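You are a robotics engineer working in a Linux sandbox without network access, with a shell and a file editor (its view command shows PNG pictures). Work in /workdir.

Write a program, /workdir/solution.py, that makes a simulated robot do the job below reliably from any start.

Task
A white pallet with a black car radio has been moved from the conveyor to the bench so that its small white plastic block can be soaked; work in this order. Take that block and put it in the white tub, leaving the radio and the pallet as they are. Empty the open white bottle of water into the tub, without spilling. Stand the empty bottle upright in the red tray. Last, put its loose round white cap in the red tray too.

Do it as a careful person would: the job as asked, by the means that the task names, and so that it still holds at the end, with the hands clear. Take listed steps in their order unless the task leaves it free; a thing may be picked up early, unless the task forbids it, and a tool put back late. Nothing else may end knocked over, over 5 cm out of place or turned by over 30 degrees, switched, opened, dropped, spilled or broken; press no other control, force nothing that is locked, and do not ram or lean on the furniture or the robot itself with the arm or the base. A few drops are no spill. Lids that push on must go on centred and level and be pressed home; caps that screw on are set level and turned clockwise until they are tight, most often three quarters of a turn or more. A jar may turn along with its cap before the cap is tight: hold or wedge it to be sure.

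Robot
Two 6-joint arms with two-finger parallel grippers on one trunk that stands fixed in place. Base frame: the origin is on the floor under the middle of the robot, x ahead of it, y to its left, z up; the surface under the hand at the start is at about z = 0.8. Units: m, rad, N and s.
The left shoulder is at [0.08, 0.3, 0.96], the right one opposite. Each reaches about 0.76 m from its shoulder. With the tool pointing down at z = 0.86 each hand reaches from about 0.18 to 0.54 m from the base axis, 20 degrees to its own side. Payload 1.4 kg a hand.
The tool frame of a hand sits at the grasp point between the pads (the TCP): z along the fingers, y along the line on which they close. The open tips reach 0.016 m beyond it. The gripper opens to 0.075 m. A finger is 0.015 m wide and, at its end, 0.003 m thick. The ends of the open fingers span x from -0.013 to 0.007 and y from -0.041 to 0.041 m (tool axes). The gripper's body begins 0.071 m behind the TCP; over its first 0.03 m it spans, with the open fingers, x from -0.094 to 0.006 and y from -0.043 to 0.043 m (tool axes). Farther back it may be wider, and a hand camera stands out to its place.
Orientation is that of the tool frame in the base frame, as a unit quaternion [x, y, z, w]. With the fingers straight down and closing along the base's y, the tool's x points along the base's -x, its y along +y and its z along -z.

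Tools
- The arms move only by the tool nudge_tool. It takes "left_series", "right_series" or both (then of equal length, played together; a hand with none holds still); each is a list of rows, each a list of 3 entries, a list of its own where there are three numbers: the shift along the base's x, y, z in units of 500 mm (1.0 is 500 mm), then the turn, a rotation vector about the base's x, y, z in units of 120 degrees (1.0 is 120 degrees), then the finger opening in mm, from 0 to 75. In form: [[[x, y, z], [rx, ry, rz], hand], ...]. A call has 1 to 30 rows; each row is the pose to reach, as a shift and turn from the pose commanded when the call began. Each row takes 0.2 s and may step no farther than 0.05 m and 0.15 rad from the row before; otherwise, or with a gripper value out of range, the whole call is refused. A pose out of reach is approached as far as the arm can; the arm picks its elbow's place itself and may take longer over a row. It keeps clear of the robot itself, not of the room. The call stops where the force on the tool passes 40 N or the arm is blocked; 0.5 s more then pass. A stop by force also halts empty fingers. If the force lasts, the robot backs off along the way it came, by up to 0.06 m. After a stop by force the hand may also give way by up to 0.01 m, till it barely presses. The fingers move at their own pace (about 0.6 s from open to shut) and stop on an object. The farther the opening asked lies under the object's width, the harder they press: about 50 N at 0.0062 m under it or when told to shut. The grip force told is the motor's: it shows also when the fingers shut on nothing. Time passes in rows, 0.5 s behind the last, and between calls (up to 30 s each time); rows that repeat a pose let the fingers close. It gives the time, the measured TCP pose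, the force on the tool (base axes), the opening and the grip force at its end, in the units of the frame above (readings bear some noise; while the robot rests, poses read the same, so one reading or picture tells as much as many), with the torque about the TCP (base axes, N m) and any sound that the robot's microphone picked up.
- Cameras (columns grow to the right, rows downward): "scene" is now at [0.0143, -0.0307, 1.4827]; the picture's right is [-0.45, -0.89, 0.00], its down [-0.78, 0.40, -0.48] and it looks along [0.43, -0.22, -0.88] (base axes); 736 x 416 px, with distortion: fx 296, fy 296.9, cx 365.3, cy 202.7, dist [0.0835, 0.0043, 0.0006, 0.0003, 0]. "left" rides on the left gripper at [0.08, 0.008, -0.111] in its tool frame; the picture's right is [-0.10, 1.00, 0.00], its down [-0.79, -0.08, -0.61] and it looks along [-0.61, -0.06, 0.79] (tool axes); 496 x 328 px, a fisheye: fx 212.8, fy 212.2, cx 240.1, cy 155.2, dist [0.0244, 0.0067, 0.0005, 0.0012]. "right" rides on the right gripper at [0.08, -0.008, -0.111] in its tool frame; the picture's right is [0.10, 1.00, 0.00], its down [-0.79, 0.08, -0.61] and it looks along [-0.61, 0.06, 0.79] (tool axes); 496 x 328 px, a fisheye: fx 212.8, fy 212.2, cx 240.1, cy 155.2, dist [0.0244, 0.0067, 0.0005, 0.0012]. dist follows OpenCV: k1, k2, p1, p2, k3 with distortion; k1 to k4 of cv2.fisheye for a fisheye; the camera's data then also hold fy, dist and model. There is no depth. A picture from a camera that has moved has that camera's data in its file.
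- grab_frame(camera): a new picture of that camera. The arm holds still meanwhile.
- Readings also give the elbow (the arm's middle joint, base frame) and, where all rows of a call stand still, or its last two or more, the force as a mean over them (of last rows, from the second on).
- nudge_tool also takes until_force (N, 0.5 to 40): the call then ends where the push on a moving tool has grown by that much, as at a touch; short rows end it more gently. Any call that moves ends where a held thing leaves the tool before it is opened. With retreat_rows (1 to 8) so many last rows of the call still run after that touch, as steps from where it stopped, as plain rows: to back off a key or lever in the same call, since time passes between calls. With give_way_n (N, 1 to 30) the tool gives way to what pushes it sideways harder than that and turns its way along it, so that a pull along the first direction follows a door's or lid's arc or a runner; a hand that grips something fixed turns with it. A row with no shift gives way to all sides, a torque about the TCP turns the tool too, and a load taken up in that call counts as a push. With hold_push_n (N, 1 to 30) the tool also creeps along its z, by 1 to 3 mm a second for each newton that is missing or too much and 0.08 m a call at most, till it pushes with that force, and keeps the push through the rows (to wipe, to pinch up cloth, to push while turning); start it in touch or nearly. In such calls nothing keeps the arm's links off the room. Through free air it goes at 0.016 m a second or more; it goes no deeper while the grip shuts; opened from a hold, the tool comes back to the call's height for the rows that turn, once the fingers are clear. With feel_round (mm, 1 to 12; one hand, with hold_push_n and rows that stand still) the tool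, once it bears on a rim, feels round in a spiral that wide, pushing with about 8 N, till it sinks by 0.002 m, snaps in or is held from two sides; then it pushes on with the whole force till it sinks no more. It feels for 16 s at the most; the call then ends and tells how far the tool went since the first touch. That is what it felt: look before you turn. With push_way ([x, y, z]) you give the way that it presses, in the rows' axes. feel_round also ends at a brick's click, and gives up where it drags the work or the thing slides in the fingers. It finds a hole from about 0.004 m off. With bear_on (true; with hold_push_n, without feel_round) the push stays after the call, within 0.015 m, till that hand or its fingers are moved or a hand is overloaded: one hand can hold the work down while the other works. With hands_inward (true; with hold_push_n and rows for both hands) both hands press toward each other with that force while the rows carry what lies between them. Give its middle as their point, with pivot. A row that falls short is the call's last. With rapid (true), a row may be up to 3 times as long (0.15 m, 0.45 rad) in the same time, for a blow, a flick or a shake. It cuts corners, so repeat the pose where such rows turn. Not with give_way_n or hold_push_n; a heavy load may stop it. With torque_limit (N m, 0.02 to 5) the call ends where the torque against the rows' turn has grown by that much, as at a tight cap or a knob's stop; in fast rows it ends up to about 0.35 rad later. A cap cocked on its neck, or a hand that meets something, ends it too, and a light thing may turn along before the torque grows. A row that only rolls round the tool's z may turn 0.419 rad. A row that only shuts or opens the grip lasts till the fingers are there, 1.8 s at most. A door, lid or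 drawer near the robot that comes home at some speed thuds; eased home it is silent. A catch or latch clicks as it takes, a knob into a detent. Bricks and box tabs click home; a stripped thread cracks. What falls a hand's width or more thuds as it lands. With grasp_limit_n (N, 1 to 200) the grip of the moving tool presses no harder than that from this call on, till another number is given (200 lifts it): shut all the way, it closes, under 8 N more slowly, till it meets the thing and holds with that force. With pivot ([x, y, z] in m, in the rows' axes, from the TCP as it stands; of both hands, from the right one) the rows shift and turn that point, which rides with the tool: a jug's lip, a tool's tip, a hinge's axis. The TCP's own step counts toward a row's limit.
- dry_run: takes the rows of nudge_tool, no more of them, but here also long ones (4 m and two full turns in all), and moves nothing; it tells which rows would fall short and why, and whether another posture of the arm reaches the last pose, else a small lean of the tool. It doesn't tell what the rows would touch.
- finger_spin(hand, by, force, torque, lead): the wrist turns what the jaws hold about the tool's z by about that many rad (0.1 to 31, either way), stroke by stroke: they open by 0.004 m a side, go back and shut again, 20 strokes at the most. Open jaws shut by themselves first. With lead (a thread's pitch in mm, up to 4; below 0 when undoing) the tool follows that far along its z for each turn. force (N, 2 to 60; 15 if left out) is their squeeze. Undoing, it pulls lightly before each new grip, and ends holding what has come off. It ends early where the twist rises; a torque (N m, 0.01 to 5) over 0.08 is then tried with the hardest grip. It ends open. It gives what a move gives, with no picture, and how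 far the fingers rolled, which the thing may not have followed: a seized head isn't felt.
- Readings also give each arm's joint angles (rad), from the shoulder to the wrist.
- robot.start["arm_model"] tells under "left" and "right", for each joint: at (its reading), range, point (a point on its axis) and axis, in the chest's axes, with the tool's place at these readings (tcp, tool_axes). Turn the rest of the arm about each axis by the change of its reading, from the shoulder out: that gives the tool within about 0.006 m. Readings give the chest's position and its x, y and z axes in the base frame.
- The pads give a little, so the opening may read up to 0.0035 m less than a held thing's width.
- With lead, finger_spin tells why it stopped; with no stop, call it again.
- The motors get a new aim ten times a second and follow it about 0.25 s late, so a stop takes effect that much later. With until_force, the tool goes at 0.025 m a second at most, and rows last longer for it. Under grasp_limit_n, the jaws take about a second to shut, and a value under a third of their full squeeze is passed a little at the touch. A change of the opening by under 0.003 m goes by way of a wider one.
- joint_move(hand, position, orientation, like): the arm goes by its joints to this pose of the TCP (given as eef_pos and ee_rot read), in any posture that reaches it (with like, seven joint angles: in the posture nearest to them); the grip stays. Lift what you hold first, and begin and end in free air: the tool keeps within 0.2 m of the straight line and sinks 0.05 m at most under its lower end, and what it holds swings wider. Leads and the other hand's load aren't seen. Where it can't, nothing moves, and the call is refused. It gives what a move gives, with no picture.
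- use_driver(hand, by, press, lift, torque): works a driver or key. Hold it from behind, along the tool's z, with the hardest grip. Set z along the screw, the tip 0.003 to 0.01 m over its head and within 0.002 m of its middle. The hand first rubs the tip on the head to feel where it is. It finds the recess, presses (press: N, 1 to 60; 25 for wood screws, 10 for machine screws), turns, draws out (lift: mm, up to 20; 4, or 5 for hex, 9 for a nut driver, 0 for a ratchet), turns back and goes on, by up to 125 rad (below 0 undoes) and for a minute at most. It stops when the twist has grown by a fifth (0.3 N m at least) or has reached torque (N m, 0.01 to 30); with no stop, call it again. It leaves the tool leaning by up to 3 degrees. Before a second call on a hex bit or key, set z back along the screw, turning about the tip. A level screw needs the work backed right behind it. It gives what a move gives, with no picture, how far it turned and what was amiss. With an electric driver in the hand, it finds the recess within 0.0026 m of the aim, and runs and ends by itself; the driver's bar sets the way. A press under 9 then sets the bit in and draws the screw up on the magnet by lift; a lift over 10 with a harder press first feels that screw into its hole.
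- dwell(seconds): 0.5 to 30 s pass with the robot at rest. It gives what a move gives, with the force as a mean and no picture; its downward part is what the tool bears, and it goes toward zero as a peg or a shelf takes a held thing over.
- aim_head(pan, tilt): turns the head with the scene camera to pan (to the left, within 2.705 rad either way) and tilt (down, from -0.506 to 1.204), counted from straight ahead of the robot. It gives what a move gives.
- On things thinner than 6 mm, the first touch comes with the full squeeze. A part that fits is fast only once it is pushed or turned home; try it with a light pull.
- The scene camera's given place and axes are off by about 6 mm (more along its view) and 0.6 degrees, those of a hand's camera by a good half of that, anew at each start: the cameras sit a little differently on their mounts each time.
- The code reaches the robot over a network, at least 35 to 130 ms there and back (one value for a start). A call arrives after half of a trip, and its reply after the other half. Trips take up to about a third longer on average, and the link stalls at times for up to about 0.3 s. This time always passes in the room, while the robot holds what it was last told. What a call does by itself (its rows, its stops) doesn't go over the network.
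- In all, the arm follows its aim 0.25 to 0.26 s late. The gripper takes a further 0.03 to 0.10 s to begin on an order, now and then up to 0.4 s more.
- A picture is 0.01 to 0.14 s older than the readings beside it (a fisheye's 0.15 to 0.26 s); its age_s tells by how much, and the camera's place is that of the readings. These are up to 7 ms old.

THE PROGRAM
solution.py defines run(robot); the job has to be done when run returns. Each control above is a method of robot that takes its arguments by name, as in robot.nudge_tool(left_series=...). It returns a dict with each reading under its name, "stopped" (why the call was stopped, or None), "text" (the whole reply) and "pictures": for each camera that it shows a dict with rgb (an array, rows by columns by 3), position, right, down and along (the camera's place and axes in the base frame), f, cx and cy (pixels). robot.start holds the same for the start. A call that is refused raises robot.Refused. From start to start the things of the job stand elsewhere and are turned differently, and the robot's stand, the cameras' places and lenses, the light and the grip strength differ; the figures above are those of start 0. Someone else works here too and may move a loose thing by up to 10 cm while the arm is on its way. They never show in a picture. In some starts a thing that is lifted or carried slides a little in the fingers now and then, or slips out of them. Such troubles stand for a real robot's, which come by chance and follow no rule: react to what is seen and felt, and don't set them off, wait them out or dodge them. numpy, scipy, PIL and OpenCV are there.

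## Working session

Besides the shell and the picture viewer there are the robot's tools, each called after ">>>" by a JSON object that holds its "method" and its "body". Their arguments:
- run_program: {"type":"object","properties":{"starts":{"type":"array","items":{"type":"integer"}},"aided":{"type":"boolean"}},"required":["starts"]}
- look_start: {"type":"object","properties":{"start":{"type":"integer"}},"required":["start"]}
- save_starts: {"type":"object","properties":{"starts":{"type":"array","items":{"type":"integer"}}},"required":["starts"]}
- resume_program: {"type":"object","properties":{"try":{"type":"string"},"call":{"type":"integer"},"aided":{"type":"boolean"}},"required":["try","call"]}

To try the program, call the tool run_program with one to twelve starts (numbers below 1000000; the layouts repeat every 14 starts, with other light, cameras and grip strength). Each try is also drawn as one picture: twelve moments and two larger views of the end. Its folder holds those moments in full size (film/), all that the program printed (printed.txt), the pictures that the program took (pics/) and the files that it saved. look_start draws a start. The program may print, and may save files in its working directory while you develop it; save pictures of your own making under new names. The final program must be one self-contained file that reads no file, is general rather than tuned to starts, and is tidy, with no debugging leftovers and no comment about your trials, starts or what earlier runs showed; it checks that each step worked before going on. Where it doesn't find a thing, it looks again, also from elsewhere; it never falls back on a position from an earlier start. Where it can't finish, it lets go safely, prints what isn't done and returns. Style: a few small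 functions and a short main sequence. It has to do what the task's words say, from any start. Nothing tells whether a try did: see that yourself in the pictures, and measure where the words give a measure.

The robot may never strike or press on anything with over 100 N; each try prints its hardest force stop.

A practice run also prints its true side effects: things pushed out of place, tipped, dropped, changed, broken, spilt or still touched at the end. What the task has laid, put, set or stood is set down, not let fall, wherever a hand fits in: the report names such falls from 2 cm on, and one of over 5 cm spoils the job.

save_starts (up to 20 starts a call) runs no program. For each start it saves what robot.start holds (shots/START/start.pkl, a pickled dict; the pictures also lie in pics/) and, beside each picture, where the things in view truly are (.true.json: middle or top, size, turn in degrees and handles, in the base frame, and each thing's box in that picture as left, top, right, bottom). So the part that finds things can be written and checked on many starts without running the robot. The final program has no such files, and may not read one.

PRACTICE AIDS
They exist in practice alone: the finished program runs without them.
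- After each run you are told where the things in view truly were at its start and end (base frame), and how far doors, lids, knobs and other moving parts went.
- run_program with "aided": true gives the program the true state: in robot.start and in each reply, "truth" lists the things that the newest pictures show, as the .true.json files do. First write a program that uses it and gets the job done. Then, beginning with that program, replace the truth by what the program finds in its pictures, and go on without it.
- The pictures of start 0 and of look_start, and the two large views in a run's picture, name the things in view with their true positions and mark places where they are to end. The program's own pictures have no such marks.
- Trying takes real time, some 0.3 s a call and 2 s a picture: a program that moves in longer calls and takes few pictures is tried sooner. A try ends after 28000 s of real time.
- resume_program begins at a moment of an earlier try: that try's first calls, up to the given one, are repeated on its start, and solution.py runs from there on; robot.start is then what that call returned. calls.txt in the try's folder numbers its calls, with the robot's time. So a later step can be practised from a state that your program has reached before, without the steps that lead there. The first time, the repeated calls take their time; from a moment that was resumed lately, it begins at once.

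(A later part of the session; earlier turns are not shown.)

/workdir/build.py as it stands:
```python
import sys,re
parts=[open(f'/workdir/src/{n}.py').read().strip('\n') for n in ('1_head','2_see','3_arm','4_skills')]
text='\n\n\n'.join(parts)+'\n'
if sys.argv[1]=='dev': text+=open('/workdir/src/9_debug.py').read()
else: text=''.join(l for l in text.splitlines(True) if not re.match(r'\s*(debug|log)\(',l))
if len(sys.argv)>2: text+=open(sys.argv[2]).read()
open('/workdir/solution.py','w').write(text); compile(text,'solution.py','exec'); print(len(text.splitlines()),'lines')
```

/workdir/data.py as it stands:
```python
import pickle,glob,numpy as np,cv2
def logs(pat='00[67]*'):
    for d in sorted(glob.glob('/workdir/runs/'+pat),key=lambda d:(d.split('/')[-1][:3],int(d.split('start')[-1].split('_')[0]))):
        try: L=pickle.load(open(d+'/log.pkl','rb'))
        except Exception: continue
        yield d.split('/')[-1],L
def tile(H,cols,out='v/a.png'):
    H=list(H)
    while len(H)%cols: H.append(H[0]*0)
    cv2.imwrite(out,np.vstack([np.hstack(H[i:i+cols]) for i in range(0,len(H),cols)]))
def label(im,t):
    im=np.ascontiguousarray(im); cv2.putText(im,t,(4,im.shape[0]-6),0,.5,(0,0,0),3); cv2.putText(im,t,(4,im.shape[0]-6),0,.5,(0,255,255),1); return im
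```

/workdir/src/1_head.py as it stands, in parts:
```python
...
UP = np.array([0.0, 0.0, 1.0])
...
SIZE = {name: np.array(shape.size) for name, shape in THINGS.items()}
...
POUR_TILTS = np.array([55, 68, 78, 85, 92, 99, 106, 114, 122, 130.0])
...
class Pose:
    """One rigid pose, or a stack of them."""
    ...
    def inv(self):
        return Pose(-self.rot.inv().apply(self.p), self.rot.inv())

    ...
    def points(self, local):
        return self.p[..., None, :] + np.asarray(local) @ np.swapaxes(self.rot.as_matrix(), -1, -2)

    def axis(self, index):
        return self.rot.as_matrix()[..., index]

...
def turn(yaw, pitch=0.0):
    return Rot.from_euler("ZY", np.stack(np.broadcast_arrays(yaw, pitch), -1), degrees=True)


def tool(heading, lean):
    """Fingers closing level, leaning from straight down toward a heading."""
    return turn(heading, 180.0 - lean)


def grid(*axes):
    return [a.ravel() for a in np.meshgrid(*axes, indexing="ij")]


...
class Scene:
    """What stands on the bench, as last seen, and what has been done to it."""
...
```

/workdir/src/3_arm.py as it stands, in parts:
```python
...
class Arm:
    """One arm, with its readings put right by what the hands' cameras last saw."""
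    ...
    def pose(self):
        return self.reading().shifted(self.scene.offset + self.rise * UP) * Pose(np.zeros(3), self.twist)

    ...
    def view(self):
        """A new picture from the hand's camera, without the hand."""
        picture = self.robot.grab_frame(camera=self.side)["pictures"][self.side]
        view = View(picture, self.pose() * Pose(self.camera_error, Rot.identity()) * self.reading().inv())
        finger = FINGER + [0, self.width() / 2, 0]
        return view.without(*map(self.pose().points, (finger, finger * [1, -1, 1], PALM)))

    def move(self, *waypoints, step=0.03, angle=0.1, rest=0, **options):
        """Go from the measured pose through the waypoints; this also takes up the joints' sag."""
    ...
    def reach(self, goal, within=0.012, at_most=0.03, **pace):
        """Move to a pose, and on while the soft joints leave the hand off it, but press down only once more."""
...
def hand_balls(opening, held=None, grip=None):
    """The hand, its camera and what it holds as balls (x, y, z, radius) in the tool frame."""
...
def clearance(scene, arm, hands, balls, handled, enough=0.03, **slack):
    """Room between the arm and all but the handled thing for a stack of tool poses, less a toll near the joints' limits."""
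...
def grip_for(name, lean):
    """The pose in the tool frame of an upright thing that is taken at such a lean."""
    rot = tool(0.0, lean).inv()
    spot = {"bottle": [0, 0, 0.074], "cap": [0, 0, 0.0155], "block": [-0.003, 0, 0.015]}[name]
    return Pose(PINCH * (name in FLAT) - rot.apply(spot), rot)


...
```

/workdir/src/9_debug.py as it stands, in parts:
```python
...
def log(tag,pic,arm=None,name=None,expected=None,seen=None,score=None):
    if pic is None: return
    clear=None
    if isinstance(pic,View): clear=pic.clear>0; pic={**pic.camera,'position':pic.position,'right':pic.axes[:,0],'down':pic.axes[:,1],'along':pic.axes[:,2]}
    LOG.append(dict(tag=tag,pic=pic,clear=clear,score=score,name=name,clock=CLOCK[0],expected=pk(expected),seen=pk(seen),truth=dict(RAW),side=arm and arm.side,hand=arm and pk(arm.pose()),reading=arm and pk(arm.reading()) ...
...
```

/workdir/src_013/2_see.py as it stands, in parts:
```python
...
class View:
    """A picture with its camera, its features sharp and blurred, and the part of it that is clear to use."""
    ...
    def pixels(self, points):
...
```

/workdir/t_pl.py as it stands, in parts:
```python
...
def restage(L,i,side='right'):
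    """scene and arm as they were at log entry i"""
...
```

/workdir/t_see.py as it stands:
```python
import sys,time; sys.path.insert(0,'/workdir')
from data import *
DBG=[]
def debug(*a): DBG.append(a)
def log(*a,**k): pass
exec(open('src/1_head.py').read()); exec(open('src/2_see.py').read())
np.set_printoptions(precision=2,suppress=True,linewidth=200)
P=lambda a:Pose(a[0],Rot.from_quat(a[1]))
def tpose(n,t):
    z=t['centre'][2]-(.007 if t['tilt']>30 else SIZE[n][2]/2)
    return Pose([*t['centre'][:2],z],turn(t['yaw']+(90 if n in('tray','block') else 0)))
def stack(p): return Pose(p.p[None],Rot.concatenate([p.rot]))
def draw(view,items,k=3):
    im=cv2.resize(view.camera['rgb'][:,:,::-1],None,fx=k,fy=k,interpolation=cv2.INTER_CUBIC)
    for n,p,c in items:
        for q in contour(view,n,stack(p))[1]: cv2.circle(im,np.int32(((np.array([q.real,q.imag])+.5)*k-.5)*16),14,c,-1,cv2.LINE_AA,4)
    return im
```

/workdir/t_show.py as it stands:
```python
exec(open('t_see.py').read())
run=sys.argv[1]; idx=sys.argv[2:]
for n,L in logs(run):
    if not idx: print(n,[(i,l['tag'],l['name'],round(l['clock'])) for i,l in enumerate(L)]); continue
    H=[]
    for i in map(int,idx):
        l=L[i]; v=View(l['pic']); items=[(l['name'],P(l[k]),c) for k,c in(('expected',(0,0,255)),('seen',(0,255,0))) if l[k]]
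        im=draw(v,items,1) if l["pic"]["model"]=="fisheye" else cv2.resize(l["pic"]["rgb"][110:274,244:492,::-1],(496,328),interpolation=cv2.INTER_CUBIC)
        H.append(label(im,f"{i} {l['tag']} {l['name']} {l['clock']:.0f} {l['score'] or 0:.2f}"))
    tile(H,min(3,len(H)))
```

>>> {"method": "resume_program", "body": {"try": "014_start53", "call": 52, "aided": true}}

```text
start 53: the program ran to its end; ended at 117 s after 16 calls; force stops 0; side effects: water bottle is still touched; picture: runs/016_start53/film.png
truly, at the start (base frame, m): small white edge block middle [0.522, 0.192, 0.809], turned -90.0 degrees; sponge tub middle [0.57, -0.03, 0.82], turned 0.0 degrees; rinse water bottle middle [0.696, -0.045, 0.874], turned 45.0 degrees; reject tray top [0.489, -0.266, 0.804], turned 17.0 degrees; lid middle [0.45, 0.06, 0.808], turned -90.0 degrees; reject tray middle [0.489, -0.266, 0.827], turned 17.0 degrees; radio volume knob middle [0.57, 0.298, 0.855], turned to 0.0 degrees (shut 0.0, open 270.0); radio test key middle [0.58, 0.287, 0.888], slid to -0.0 (shut 0.0, open 0.001); radio lower left soft key middle [0.577, 0.261, 0.881], slid to -0.0 (shut 0.0, open 0.001); radio mute key middle [0.582, 0.306, 0.888], slid to -0.0 (shut 0.0, open 0.001); radio disc key middle [0.582, 0.287, 0.904], slid to -0.0 (shut 0.0, open 0.001); radio upper left soft key middle [0.58, 0.261, 0.902], slid to -0.0 (shut 0.0, open 0.001); radio aux key middle [0.584, 0.306, 0.904], slid to -0.0 (shut 0.0, open 0.001); radio am key middle [0.584, 0.287, 0.92], slid to -0.0 (shut 0.0, open 0.001); radio fm key middle [0.586, 0.306, 0.92], slid to -0.0 (shut 0.0, open 0.001); radio back key middle [0.571, 0.226, 0.844], slid to -0.0 (shut 0.0, open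 0.001)
truly, at the end (base frame, m): small white edge block middle [0.549, -0.035, 0.813], turned -173.0 degrees; sponge tub middle [0.54, -0.029, 0.82], turned -10.0 degrees; rinse water bottle middle [0.63, -0.068, 0.877], turned 26.0 degrees; reject tray top [0.489, -0.266, 0.804], turned 17.0 degrees; lid middle [0.45, 0.06, 0.808], turned -90.0 degrees; reject tray middle [0.489, -0.266, 0.827], turned 17.0 degrees; radio number three key middle [0.587, 0.088, 0.921], slid to -0.0 (shut 0.0, open 0.001); radio number six key middle [0.585, 0.088, 0.907], slid to -0.0 (shut 0.0, open 0.001); radio number nine key middle [0.583, 0.088, 0.894], slid to -0.0 (shut 0.0, open 0.001); screwdriver bit middle [0.667, -0.182, 0.831], turned to -0.0 degrees (shut 0.0, open 360.0); radio hash key middle [0.581, 0.088, 0.881], slid to -0.0 (shut 0.0, open 0.001); radio eject key middle [0.588, 0.103, 0.936], slid to -0.0 (shut 0.0, open 0.001); radio number one key middle [0.584, 0.118, 0.921], slid to -0.0 (shut 0.0, open 0.001); radio number seven key middle [0.58, 0.118, 0.895], slid to -0.0 (shut 0.0, open 0.001); pan head screw middle [0.753, -0.144, 0.807], turned 9.0 degrees; radio tuning knob middle [0.57, 0.102, 0.854], turned to 0.0 degrees (shut 0.0, open 300.0)
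truly, parts that move: radio volume knob turns from 0 (shut) to 270 (open) degrees: 0 at the start, 0 to 0 on the way, 0 at the end; radio test key slides from 0 (shut) to 1 (open) mm: -0 at the start, -0 to -0 on the way, -0 at the end; radio lower left soft key slides from 0 (shut) to 1 (open) mm: -0 at the start, -0 to -0 on the way, -0 at the end; radio mute key slides from 0 (shut) to 1 (open) mm: -0 at the start, -0 to -0 on the way, -0 at the end; radio disc key slides from 0 (shut) to 1 (open) mm: -0 at the start, -0 to -0 on the way, -0 at the end; radio upper left soft key slides from 0 (shut) to 1 (open) mm: -0 at the start, -0 to -0 on the way, -0 at the end; radio aux key slides from 0 (shut) to 1 (open) mm: -0 at the start, -0 to -0 on the way, -0 at the end; radio am key slides from 0 (shut) to 1 (open) mm: -0 at the start, -0 to -0 on the way, -0 at the end
97.6 [ 0.703 -0.041  0.856] lean 60.3 [0.283, 1.307, 0.0, 0.543, 0.325, 1.061, -0.326] [0.1, 0.2, -1.5] ([0.695, -0.044, 0.874], 0) []
99.0 [ 0.691 -0.045  0.86 ] lean 55.9 [0.284, 1.37, 0.0, 0.344, 0.553, 1.066, -0.326] [8.6, 1.6, -4.3] ([0.692, -0.045, 0.902], 2) []
101.0 [ 0.71  -0.033  0.981] lean 68.7 [0.288, 1.265, 0.0, 0.251, 0.489, 1.045, -0.323] [-0.9, -1.1, 5.0] ([0.692, -0.046, 0.874], 0) []
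101.8 [ 0.706 -0.036  0.944] lean 64.8 [0.284, 1.3, 0.0, 0.269, 0.515, 1.042, -0.323] [-0.7, -0.3, 1.2] ([0.692, -0.047, 0.874], 0) []
102.5 [ 0.697 -0.039  0.919] lean 60.8 [0.286, 1.33, 0.0, 0.253, 0.583, 1.054, -0.323] [0.5, 0.0, -0.7] ([0.689, -0.049, 0.874], 0) []
103.6 [ 0.698 -0.039  0.92 ] lean 61.0 [0.286, 1.33, 0.0, 0.251, 0.583, 1.054, -0.323] [0.3, 0.3, -0.2] ([0.689, -0.049, 0.874], 0) []
104.7 [ 0.698 -0.039  0.92 ] lean 61.0 [0.286, 1.33, 0.0, 0.251, 0.583, 1.054, -0.323] [0.3, 0.4, -1.0] ([0.689, -0.049, 0.874], 0) []
105.8 [ 0.698 -0.039  0.92 ] lean 61.0 [0.286, 1.33, 0.0, 0.251, 0.583, 1.054, -0.323] [0.7, 1.2, -0.3] ([0.689, -0.049, 0.874], 0) []
107.0 [ 0.698 -0.039  0.92 ] lean 61.0 [0.286, 1.33, 0.0, 0.251, 0.583, 1.054, -0.323] [-0.4, 0.6, -0.2] ([0.689, -0.049, 0.874], 0) []
108.2 [ 0.698 -0.039  0.92 ] lean 61.0 [0.286, 1.33, 0.0, 0.251, 0.583, 1.054, -0.323] [0.1, -0.1, -0.8] ([0.689, -0.049, 0.874], 0) []
109.4 [ 0.698 -0.039  0.92 ] lean 61.0 [0.286, 1.33, 0.0, 0.251, 0.583, 1.054, -0.323] [1.0, -0.2, 0.2] ([0.689, -0.049, 0.874], 0) []
110.7 [ 0.698 -0.039  0.92 ] lean 61.0 [0.286, 1.33, 0.0, 0.251, 0.583, 1.054, -0.323] [1.0, 0.4, 0.2] ([0.689, -0.049, 0.874], 0) []
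111.9 [ 0.698 -0.039  0.92 ] lean 61.0 [0.286, 1.33, 0.0, 0.253, 0.583, 1.054, -0.323] [1.0, 0.5, -0.5] ([0.689, -0.049, 0.874], 0) []
113.9 [ 0.647 -0.056  0.925] lean 58.5 [0.288, 0.888, 0.0, 1.051, 0.269, 1.07, -0.323] [9.0, 2.2, -2.6] ([0.63, -0.068, 0.877], 1) []
115.0 [ 0.647 -0.056  0.925] lean 58.4 [0.288, 0.89, 0.0, 1.051, 0.269, 1.07, -0.323] [7.7, 1.6, -3.1] ([0.63, -0.068, 0.877], 1) []
116.0 [ 0.647 -0.056  0.925] lean 58.4 [0.288, 0.888, 0.0, 1.051, 0.271, 1.07, -0.323] [7.5, 1.8, -3.5] ([0.63, -0.068, 0.877], 1) []
117.1 [ 0.647 -0.056  0.925] lean 58.4 [0.288, 0.888, 0.0, 1.051, 0.271, 1.07, -0.323] [6.9, 1.9, -3.3] ([0.63, -0.068, 0.877], 1) []
```

```bash
cd /workdir && python3 - <<'EOF'
import cv2,glob,numpy as np
fs=sorted(glob.glob('runs/016_start53/film/*.png')); print(fs)
im=cv2.imread('runs/016_start53/film.png'); print(im.shape)
a=cv2.imread('runs/015_start53/film.png')
cv2.imwrite('v/a.png',np.vstack([im[600:],a[600:]]))
EOF
```

```text
['runs/016_start53/film/00_95s.png', 'runs/016_start53/film/01_95s.png', 'runs/016_start53/film/02_101s.png', 'runs/016_start53/film/03_101s.png', 'runs/016_start53/film/04_101s.png', 'runs/016_start53/film/05_107s.png', 'runs/016_start53/film/06_107s.png', 'runs/016_start53/film/07_114s.png', 'runs/016_start53/film/08_114s.png', 'runs/016_start53/film/09_114s.png', 'runs/016_start53/film/10_117s.png', 'runs/016_start53/film/11_117s.png']
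(1000, 1280, 3)
```

View /workdir/v/a.png

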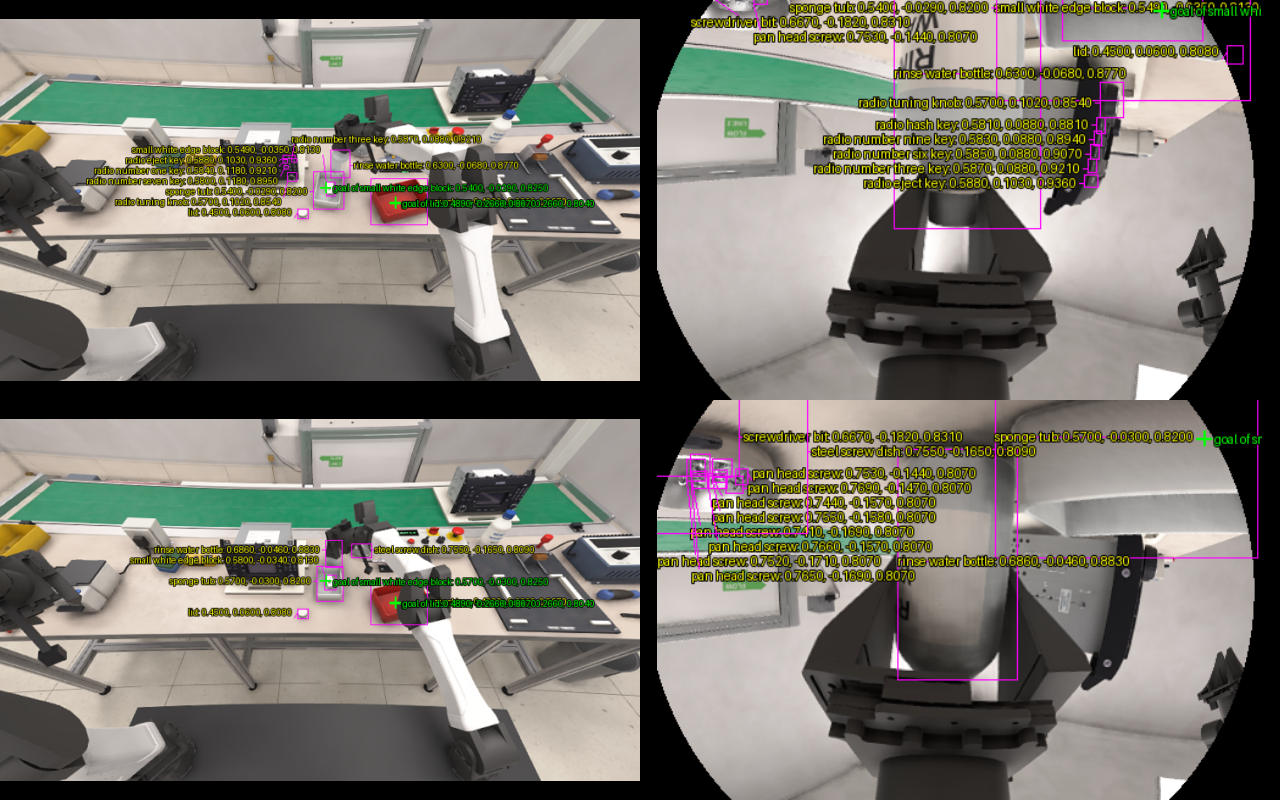

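```bash
cd /workdir && awk '$2>120 && $2<147' runs/014_start59/calls.txt | tr '\n' ';'; cat > mk_pour.py <<'EOF'
exec(open('t_pl.py').read().split('if __name__')[0])
run,i,body=sys.argv[1],int(sys.argv[2]),open(sys.argv[3]).read()
for n,L in logs(run):
    S,B=restage(L,i)
    d=dict(things={k:(p.p.tolist(),p.rot.as_quat().tolist()) for k,p in S.things.items()},offset=S.offset.tolist(),rise=float(B.rise),twist=B.twist.as_quat().tolist(),grip=(B.grip.p.tolist(),B.grip.rot.as_quat().tolist()))
    open('_extra.py','w').write(f'''
D={d!r}
def staged(robot):
    scene=Scene(); arm=Arm.__new__(Arm); arm.robot,arm.scene,arm.side,arm.sign=robot,scene,'right',-1
    mk=lambda a:Pose(a[0],Rot.from_quat(a[1]))
    scene.things={{k:mk(v) for k,v in D['things'].items()}}; scene.offset=np.array(D['offset']); arm.camera_error=np.zeros(3)
    arm.reply,arm.opening,arm.rise,arm.twist,arm.held,arm.grip=robot.start,0,D['rise'],Rot.from_quat(D['twist']),'bottle',mk(D['grip'])
    return scene,arm
'''+body)
import subprocess; subprocess.run(['python3','build.py','dev','_extra.py'])
EOF
cat > x_pour.py <<'EOF'
def _run(robot):
    scene,arm=staged(robot); tub=scene.things['tub']
    def at(tilt,height,throw,way=-170.,roll=-75.):
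        rot=turn(way,tilt)*turn(roll); mouth=tub.p+height*UP-throw*turn(way).apply([1.,0,0])
        return Pose(mouth-rot.apply(.148*UP),rot)*arm.grip.inv()
    H=[.16,.14,.12,.12,.12,.12,.14,.15,.17,.19]
    for t,h in zip(POUR_TILTS,H):
        g=at(t,h,np.interp(t,[55,80,105,125],[0,.02,.02,.003]))
        arm.reach(g,within=.008) if t==55 else arm.move(g,step=.01,angle=.025)
        if 80<t<125: log('pouring',arm.view(),arm,'tub',tub)
        b=RAW['bottle']; print(t,CLOCK[0],b['centre'],b['tilt'],'believed',(arm.pose()*arm.grip).points([[0,0,.074]])[0],'off',(arm.pose().p-g.p)*1000)
EOF
python3 mk_pour.py 014_start59 15 x_pour.py
```

```text
63 121.6 s nudge_tool;64 123.0 s nudge_tool;65 123.0 s grab_frame;66 126.5 s nudge_tool;67 127.3 s nudge_tool;68 129.9 s nudge_tool;69 131.7 s nudge_tool;70 133.2 s nudge_tool;71 134.8 s nudge_tool;72 134.8 s grab_frame;73 136.2 s nudge_tool;74 137.5 s nudge_tool;75 139.3 s nudge_tool;76 141.2 s nudge_tool;77 143.0 s nudge_tool;78 143.0 s grab_frame;79 146.6 s dwell;1004 lines
```

>>> {"method": "resume_program", "body": {"try": "014_start59", "call": 65, "aided": true}}

```text
start 59: the program ran to its end; ended at 141 s after 17 calls; force stops 0; side effects: water bottle tipped; spilled 15 ml or g; water bottle is still touched; something was spilt; picture: runs/017_start59/film.png
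truly, at the start (base frame, m): small white edge block middle [0.504, 0.151, 0.809], turned 93.0 degrees; sponge tub middle [0.585, -0.072, 0.82], turned -172.0 degrees; rinse water bottle middle [0.622, -0.205, 0.874], turned -9.0 degrees; reject tray top [0.507, -0.288, 0.804], turned 180.0 degrees; lid middle [0.45, 0.01, 0.808], turned -90.0 degrees; reject tray middle [0.507, -0.288, 0.827], turned 180.0 degrees; radio volume knob middle [0.57, 0.248, 0.855], turned to 0.0 degrees (shut 0.0, open 270.0); radio mute key middle [0.582, 0.256, 0.888], slid to -0.0 (shut 0.0, open 0.001); radio aux key middle [0.584, 0.256, 0.904], slid to -0.0 (shut 0.0, open 0.001); radio test key middle [0.58, 0.237, 0.888], slid to -0.0 (shut 0.0, open 0.001); radio disc key middle [0.582, 0.237, 0.904], slid to -0.0 (shut 0.0, open 0.001); radio fm key middle [0.586, 0.256, 0.92], slid to -0.0 (shut 0.0, open 0.001); radio lower left soft key middle [0.577, 0.211, 0.881], slid to -0.0 (shut 0.0, open 0.001); radio am key middle [0.584, 0.237, 0.92], slid to -0.0 (shut 0.0, open 0.001); radio upper left soft key middle [0.58, 0.211, 0.902], slid to -0.0 (shut 0.0, open 0.001); radio power key middle [0.588, 0.246, 0.936], slid to -0.0 (shut 0.0, open 0.001)
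truly, at the end (base frame, m): small white edge block middle [0.598, -0.07, 0.813], turned 29.0 degrees; sponge tub middle [0.585, -0.072, 0.82], turned -172.0 degrees; rinse water bottle middle [0.621, -0.065, 1.042], turned 130.0 degrees; reject tray top [0.507, -0.288, 0.804], turned 180.0 degrees; lid middle [0.45, 0.01, 0.808], turned -90.0 degrees; reject tray middle [0.507, -0.288, 0.827], turned 180.0 degrees; radio eject key middle [0.588, 0.053, 0.936], slid to -0.0 (shut 0.0, open 0.001); radio number three key middle [0.587, 0.038, 0.921], slid to -0.0 (shut 0.0, open 0.001); radio number two key middle [0.585, 0.053, 0.921], slid to -0.0 (shut 0.0, open 0.001); radio number six key middle [0.585, 0.038, 0.907], slid to -0.0 (shut 0.0, open 0.001); radio number five key middle [0.584, 0.053, 0.908], slid to -0.0 (shut 0.0, open 0.001); radio number one key middle [0.584, 0.068, 0.921], slid to -0.0 (shut 0.0, open 0.001); radio number nine key middle [0.583, 0.038, 0.894], slid to -0.0 (shut 0.0, open 0.001); radio number four key middle [0.582, 0.068, 0.908], slid to -0.0 (shut 0.0, open 0.001); radio number eight key middle [0.582, 0.053, 0.895], slid to -0.0 (shut 0.0, open 0.001); radio hash key middle [0.581, 0.038, 0.881], slid to -0.0 (shut 0.0, open 0.001)
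truly, parts that move: radio volume knob turns from 0 (shut) to 270 (open) degrees: 0 at the start, 0 to 0 on the way, 0 at the end; radio mute key slides from 0 (shut) to 1 (open) mm: -0 at the start, -0 to -0 on the way, -0 at the end; radio aux key slides from 0 (shut) to 1 (open) mm: -0 at the start, -0 to -0 on the way, -0 at the end; radio test key slides from 0 (shut) to 1 (open) mm: -0 at the start, -0 to -0 on the way, -0 at the end; radio disc key slides from 0 (shut) to 1 (open) mm: -0 at the start, -0 to -0 on the way, -0 at the end; radio fm key slides from 0 (shut) to 1 (open) mm: -0 at the start, -0 to -0 on the way, -0 at the end; radio lower left soft key slides from 0 (shut) to 1 (open) mm: -0 at the start, -0 to -0 on the way, -0 at the end; radio am key slides from 0 (shut) to 1 (open) mm: -0 at the start, -0 to -0 on the way, -0 at the end
55.0 124.5 [0.639, -0.06, 0.916] 57 believed [ 0.654 -0.062  0.914] off [ 0.194  0.748 -3.631]
68.0 127.1 [0.658, -0.056, 0.93] 71 believed [ 0.676 -0.058  0.924] off [ 4.205  1.094 11.871]
78.0 129.0 [0.664, -0.055, 0.916] 81 believed [ 0.684 -0.057  0.909] off [0.648 0.174 4.84 ]
85.0 130.6 [0.667, -0.055, 0.924] 88 believed [ 0.689 -0.055  0.917] off [2.631 1.977 3.461]
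92.0 132.2 [0.665, -0.056, 0.936] 96 believed [ 0.689 -0.057  0.927] off [ 2.352 -0.155  4.693]
99.0 133.8 [0.662, -0.056, 0.948] 103 believed [ 0.688 -0.056  0.939] off [2.039 0.702 7.469]
106.0 135.3 [0.656, -0.058, 0.961] 108 believed [ 0.683 -0.058  0.953] off [-0.185 -0.509 -7.679]
114.0 137.1 [0.645, -0.06, 0.986] 116 believed [ 0.673 -0.059  0.978] off [ 0.379  0.384 -1.983]
122.0 139.0 [0.633, -0.062, 1.016] 124 believed [ 0.663 -0.06   1.008] off [ 1.512  0.899 -1.104]
130.0 140.8 [0.621, -0.065, 1.042] 132 believed [ 0.653 -0.063  1.035] off [ 0.236 -0.615 -2.37 ]
```

```bash
cd /workdir && python3 t_show.py '017*' 0 1 2 3 4 5
```

```text
(no output)
```

View /workdir/v/a.png

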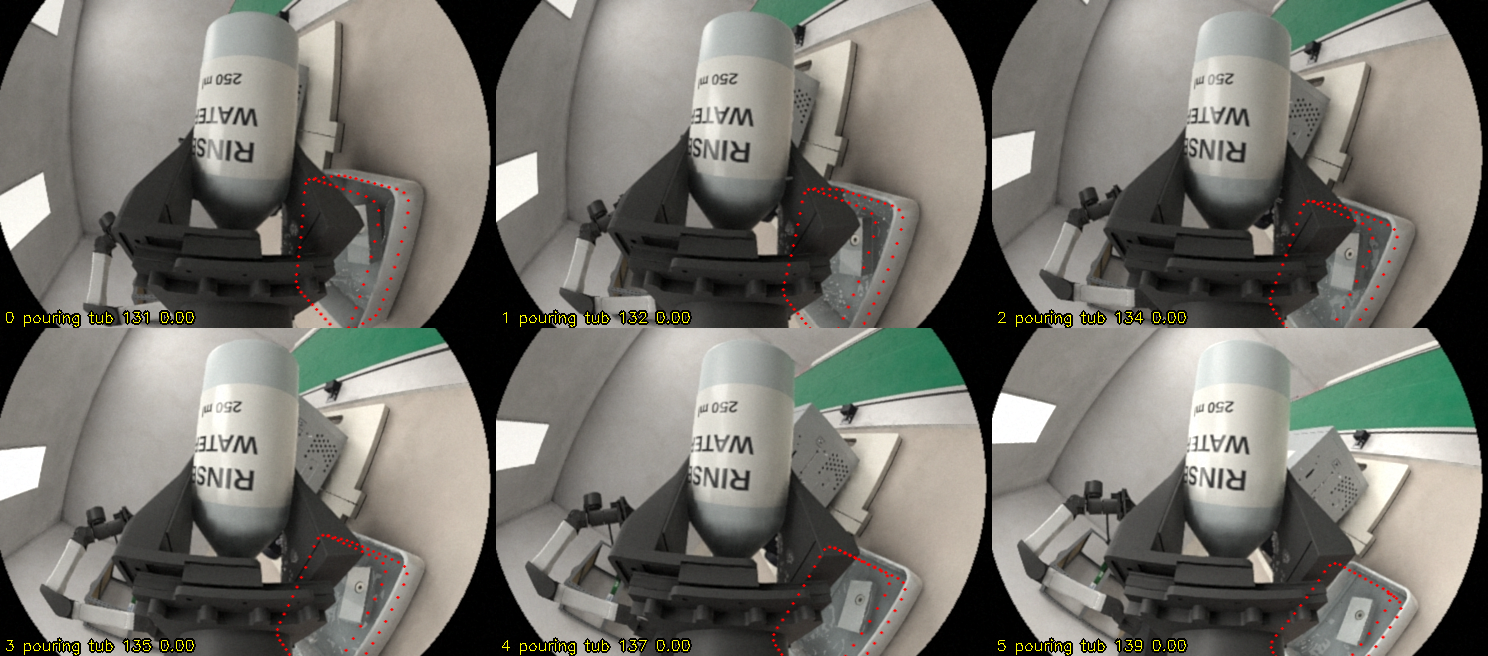

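```bash
cd /workdir && cat > x_pour.py <<'EOF'
TILTS=[55,68,78,85,92,99,106,114,122]; LOOK=lambda t:t>70
def _run(robot):
    scene,arm=staged(robot); tub=scene.things['tub']; print('map tub',tub.p)
    L=Arm.__new__(Arm); L.robot,L.scene,L.side,L.sign=robot,Scene(),'left',1
    L.reply,L.opening,L.rise,L.twist,L.held,L.grip,L.camera_error=robot.start,75,0.,Rot.identity(),None,None,np.zeros(3)
    L.move(Pose([.36,.25,1.02],tool(-20.,55.))); L.reach(Pose([.47,.06,.93],tool(-58.,72.)))
    def at(tilt,height,throw,way=-170.,roll=-75.):
        rot=turn(way,tilt)*turn(roll); mouth=tub.p+height*UP-throw*turn(way).apply([1.,0,0])
        return Pose(mouth-rot.apply(.148*UP),rot)*arm.grip.inv()
    for t in TILTS:
        g=at(t,np.interp(t,POUR_TILTS,[.16,.14,.12,.12,.12,.12,.14,.15,.17,.19]),np.interp(t,[55,80,105,125],[0,.045,.045,.02]))
        arm.reach(g,within=.008) if t==55 else arm.move(g,step=.01,angle=.025)
        L.reply=arm.reply
        if LOOK(t): log('t%d'%t,L.view(),L,'tub',tub)
        b=RAW['bottle']; print(t,CLOCK[0],b['centre'],b['tilt'])
EOF
python3 mk_pour.py 014_start59 15 x_pour.py; cat > t_side.py <<'EOF'
exec(open('t_see.py').read())
for n,L in logs(sys.argv[1]):
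    H=[]
    for l in L[int(sys.argv[2]):int(sys.argv[3]):int(sys.argv[4])]:
        v=View(l['pic']); t=l['truth']; b=np.array(t['bottle']['centre']); a=np.radians(t['bottle']['tilt']); w=turn(-170.).apply([1.,0,0])
        # the pour plane, unwarped at 2.5 px/mm, with the tub's true middle at the origin
        s,z=np.meshgrid(np.arange(-.1,.09,.0004),np.arange(.96,.795,-.0004))
        o=np.array([*t['tub']['centre'][:2],0]); o=o+(b-o)@np.cross(UP,w)*np.cross(UP,w)
        px=v.pixels(o+s[...,None]*w+z[...,None]*UP)
        im=cv2.remap(l['pic']['rgb'][:,:,::-1],np.float32(px.real),np.float32(px.imag),cv2.INTER_CUBIC)
        im=np.ascontiguousarray(im)
        for k in range(-10,10,2): cv2.line(im,(int((k*.01+.1)/.0004),0),(int((k*.01+.1)/.0004),8 if k else 20),(0,255,255),1)
        m=b+.074*(np.sin(a)*w+np.cos(a)*UP); cv2.circle(im,(int(((m-o)@w+.1)/.0004),int((.96-m[2])/.0004)),4,(0,0,255),-1)
        cv2.rectangle(im,(int(.035/.0004),int(.12/.0004)),(int(.165/.0004),int(.16/.0004)),(0,255,0),1)
        H.append(label(im,f"{l['tag']} true {t['bottle']['tilt']}"))
    tile(H,3)
EOF
```

```text
1008 lines
```

>>> {"method": "resume_program", "body": {"try": "014_start59", "call": 65, "aided": true}}

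```text
start 59: the program ran to its end; ended at 144 s after 19 calls; force stops 0; side effects: water bottle tipped; water bottle is still touched; picture: runs/018_start59/film.png
truly, at the start (base frame, m): small white edge block middle [0.504, 0.151, 0.809], turned 93.0 degrees; sponge tub middle [0.585, -0.072, 0.82], turned -172.0 degrees; rinse water bottle middle [0.622, -0.205, 0.874], turned -9.0 degrees; reject tray top [0.507, -0.288, 0.804], turned 180.0 degrees; lid middle [0.45, 0.01, 0.808], turned -90.0 degrees; reject tray middle [0.507, -0.288, 0.827], turned 180.0 degrees; radio volume knob middle [0.57, 0.248, 0.855], turned to 0.0 degrees (shut 0.0, open 270.0); radio mute key middle [0.582, 0.256, 0.888], slid to -0.0 (shut 0.0, open 0.001); radio aux key middle [0.584, 0.256, 0.904], slid to -0.0 (shut 0.0, open 0.001); radio test key middle [0.58, 0.237, 0.888], slid to -0.0 (shut 0.0, open 0.001); radio disc key middle [0.582, 0.237, 0.904], slid to -0.0 (shut 0.0, open 0.001); radio fm key middle [0.586, 0.256, 0.92], slid to -0.0 (shut 0.0, open 0.001); radio lower left soft key middle [0.577, 0.211, 0.881], slid to -0.0 (shut 0.0, open 0.001); radio am key middle [0.584, 0.237, 0.92], slid to -0.0 (shut 0.0, open 0.001); radio upper left soft key middle [0.58, 0.211, 0.902], slid to -0.0 (shut 0.0, open 0.001); radio power key middle [0.588, 0.246, 0.936], slid to -0.0 (shut 0.0, open 0.001)
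truly, at the end (base frame, m): sponge tub middle [0.585, -0.072, 0.82], turned -172.0 degrees; rinse water bottle middle [0.649, -0.06, 1.021], turned 126.0 degrees; reject tray top [0.507, -0.288, 0.804], turned 180.0 degrees; lid middle [0.45, 0.01, 0.808], turned -90.0 degrees; reject tray middle [0.507, -0.288, 0.827], turned 180.0 degrees; radio number four key middle [0.582, 0.068, 0.908], slid to -0.0 (shut 0.0, open 0.001); radio number seven key middle [0.58, 0.068, 0.895], slid to -0.0 (shut 0.0, open 0.001); radio number one key middle [0.584, 0.068, 0.921], slid to -0.0 (shut 0.0, open 0.001); radio upper right soft key middle [0.58, 0.088, 0.902], slid to -0.0 (shut 0.0, open 0.001); radio number five key middle [0.584, 0.053, 0.908], slid to -0.0 (shut 0.0, open 0.001); radio number eight key middle [0.582, 0.053, 0.895], slid to -0.0 (shut 0.0, open 0.001); radio number two key middle [0.585, 0.053, 0.921], slid to -0.0 (shut 0.0, open 0.001); radio star key middle [0.579, 0.068, 0.882], slid to -0.0 (shut 0.0, open 0.001); radio lower right soft key middle [0.577, 0.088, 0.881], slid to -0.0 (shut 0.0, open 0.001); radio number zero key middle [0.58, 0.053, 0.882], slid to -0.0 (shut 0.0, open 0.001); radio eject key middle [0.588, 0.053, 0.936], slid to -0.0 (shut 0.0, open 0.001)
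truly, parts that move: radio volume knob turns from 0 (shut) to 270 (open) degrees: 0 at the start, 0 to 0 on the way, 0 at the end; radio mute key slides from 0 (shut) to 1 (open) mm: -0 at the start, -0 to -0 on the way, -0 at the end; radio aux key slides from 0 (shut) to 1 (open) mm: -0 at the start, -0 to -0 on the way, -0 at the end; radio test key slides from 0 (shut) to 1 (open) mm: -0 at the start, -0 to -0 on the way, -0 at the end; radio disc key slides from 0 (shut) to 1 (open) mm: -0 at the start, -0 to -0 on the way, -0 at the end; radio fm key slides from 0 (shut) to 1 (open) mm: -0 at the start, -0 to -0 on the way, -0 at the end; radio lower left soft key slides from 0 (shut) to 1 (open) mm: -0 at the start, -0 to -0 on the way, -0 at the end; radio am key slides from 0 (shut) to 1 (open) mm: -0 at the start, -0 to -0 on the way, -0 at the end
map tub [ 0.594 -0.073  0.8  ]
55 129.6 [0.638, -0.061, 0.914] 57
68 132.2 [0.67, -0.055, 0.935] 71
78 134.1 [0.685, -0.052, 0.903] 79
85 135.9 [0.693, -0.05, 0.928] 89
92 137.6 [0.689, -0.051, 0.938] 96
99 139.2 [0.686, -0.052, 0.948] 103
106 140.6 [0.681, -0.053, 0.964] 109
114 142.5 [0.667, -0.056, 0.979] 116
122 144.4 [0.649, -0.06, 1.02] 125
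```

```bash
cd /workdir && python3 t_side.py '018*' 0 6 1
```

```text
(no output)
```

View /workdir/v/a.png

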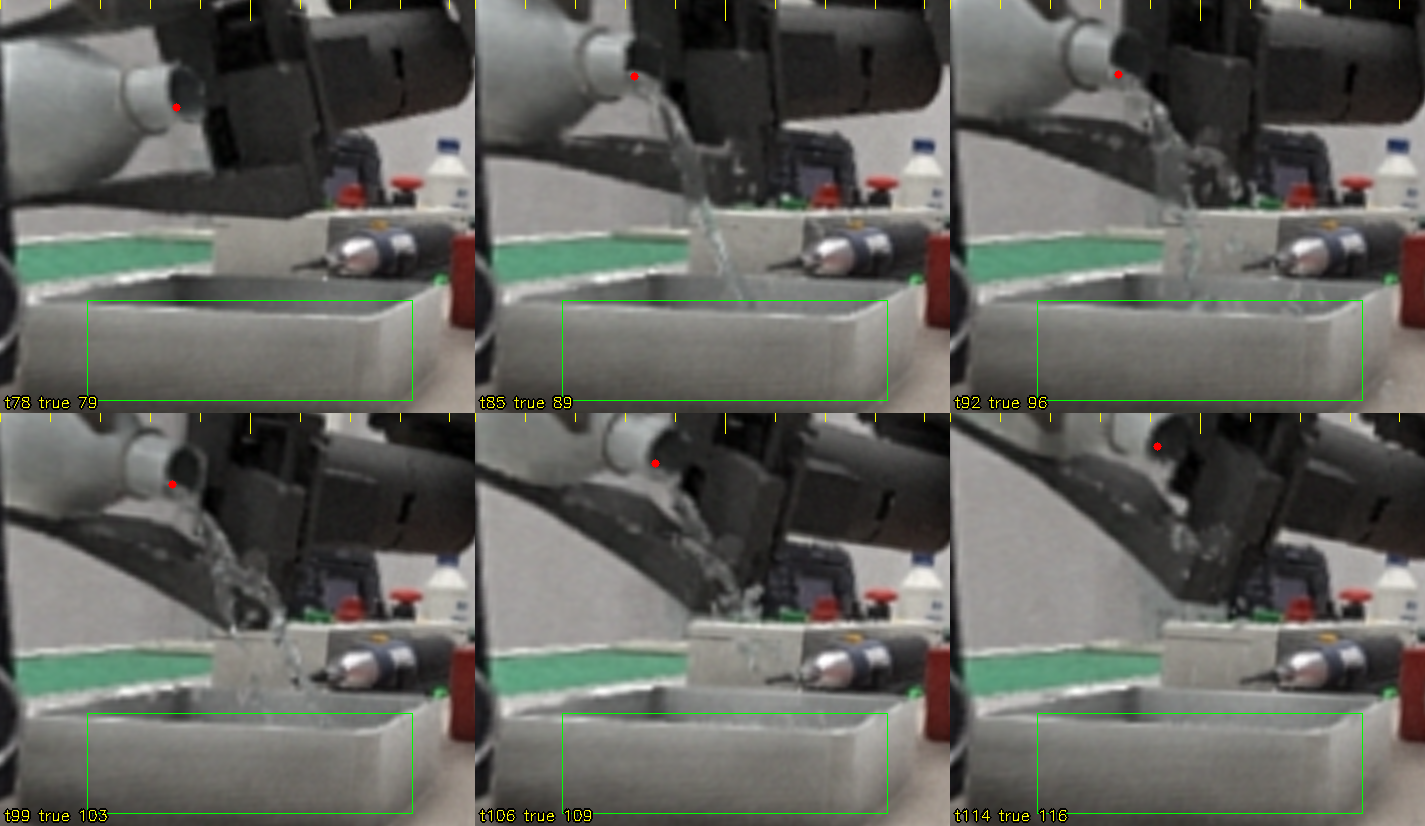

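```bash
cd /workdir && python3 - <<'EOF'
exec(open('t_see.py').read())
pr=np.array([(0.025,0.002),(0.029,.006),(.029,.098),(.026,.108),(.017,.119),(.011,.125),(.0105,.148)])
x,y,z=np.meshgrid(np.arange(-.03,.03,.0005),np.arange(-.03,.03,.0005),np.arange(.002,.148,.0005),indexing='ij')
ins=np.hypot(x,y)<np.interp(z,pr[:,1],pr[:,0]); x,z=x[ins],z[ins]
for t in (80,85,87,92,99,106,110,114,118,122,126,130):
    a=np.radians(t); h=z*np.cos(a)-x*np.sin(a)
    lip=max(zz*np.cos(a)-r*np.sin(a) for r,zz in pr[3:])
    print(t,'%.1f ml'%(((h<lip)&((z<.125)|(t<90))).sum()*.125e-3),end='; ')
EOF
cat > t_pl2.py <<'EOF'
exec(open('t_pl.py').read().split('if __name__')[0])
for n,L in logs('014_start59'):
  S,B=restage(L,14); tub=S.things['tub']; cols=[]; print(B.grip.inv().lean(),B.grip.inv().p,B.twist.as_rotvec(degrees=True),S.offset,B.rise)
  for lean in (50,58):
    B.grip=grip_for('bottle',lean)
    ways,sides,heights=np.arange(-180,180,10.),np.arange(-55,56,10.),np.arange(.1,.29,.02)
    for tilt in (85,105,120,130):
        way,side,height,off=grid(ways,sides,heights,[-.025,0,.025])
        rot=turn(way,tilt)*turn(side); throw=np.interp(tilt,[55,80,105,125],[0,1,1,.4])*.09*height**.5
        mouths=tub.p+height[:,None]*UP-throw[:,None]*turn(way).apply([1.,0,0])+off[:,None]*tub.axis(0)
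        hands=Pose(mouths-rot.apply(SIZE['bottle'][2]*UP),rot)*B.grip.inv()
        room=clearance(S,B,hands,hand_balls(.06,'bottle',B.grip),'bottle').reshape(len(ways),len(sides),10,3)
        cols.append([('lean %d tilt %d'%(lean,tilt)).ljust(41)]+['%4d '%s+''.join(str(np.argmax(r[:,1]>.016)) if (r[:,1]>.016).any() else 'abcdefghij'[np.argmax((r>.016).any(1))] if (r>.016).any() else '.' for r in room[:,j]) for j,s in enumerate(sides)])
  for k in (0,4):
    for r in zip(*cols[k:k+4]): print(' '.join(r))
EOF
OMP_NUM_THREADS=1 python3 t_pl2.py
```

```text
80 180.8 ml; 85 129.2 ml; 87 108.7 ml; 92 62.2 ml; 99 23.7 ml; 106 9.5 ml; 110 6.0 ml; 114 3.7 ml; 118 2.2 ml; 122 1.1 ml; 126 0.4 ml; 130 0.1 ml; 55.82473059626925 [ 0.004 -0.     0.076] [-4.41  -1.54  -0.454] [-0.     0.003  0.   ] 0.0073410409399198295
lean 50 tilt 85                           lean 50 tilt 105                          lean 50 tilt 120                          lean 50 tilt 130                         
 -55 ..........................311111111.  -55 ...........................2112.....  -55 ....................................  -55 .....4..............................
 -45 ..........................c1110012..  -45 ...........................3112.....  -45 ....................................  -45 ....................................
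 -35 ...........................b11002...  -35 ............................211.....  -35 ............................3.......  -35 ....................................
 -25 ............................b100....  -25 ............................c11.....  -25 .............................2......  -25 ....................................
 -15 .............................b00....  -15 .............................c1.....  -15 ....................................  -15 ....................................
  -5 ...............................a....   -5 ..............................c.....   -5 ..............................d.....   -5 ....................................
   5 ....................................    5 ....................................    5 ....................................    5 ....................................
  15 ....................................   15 ....................................   15 ..........e.........................   15 ....................................
  25 ....................................   25 ..........5e........................   25 ...........c........................   25 ....................................
  35 .........ggfbb......................   35 ..........55b.......................   35 ...........4c.......................   35 ....................................
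  45 ........76665bb.....................   45 ..........554b......................   45 ............3.......................   45 ....................................
  55 .......76666511.....................   55 ..........5540b.....................   55 ....................................   55 ....................................
lean 58 tilt 85                           lean 58 tilt 105                          lean 58 tilt 120                          lean 58 tilt 130                         
 -55 .........................311110011..  -55 ..........................20011.....  -55 ...........................c........  -55 ....................................
 -45 .........................b1111001...  -45 ..........................c1001.....  -45 ...........................31.......  -45 ....................................
 -35 ..........................b111002...  -35 ...........................2000.....  -35 ............................21......  -35 ............................2.......
 -25 ...........................b1100....  -25 ............................100.....  -25 ............................d1......  -25 ....................................
 -15 ............................bb00....  -15 .............................a0.....  -15 .............................c1.....  -15 .............................d......
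  -5 ...............................a....   -5 ..............................a0....   -5 ..............................c.....   -5 ..............................d.....
   5 ....................................    5 ....................................    5 ...............................c....    5 ...............................d....
  15 ....................................   15 ....................................   15 ..........d.........................   15 ....................................
  25 ............a.......................   25 ..........fe........................   25 ...........c........................   25 ...........3........................
  35 .........ggfaaa.....................   35 ..........55ab......................   35 ...........44.......................   35 ............3.......................
  45 ........7666500a....................   45 ..........5542b.....................   45 ............32......................   45 ....................................
  55 .......h66665001....................   55 ..........55400.....................   55 ............411.....................   55 ....................................
```

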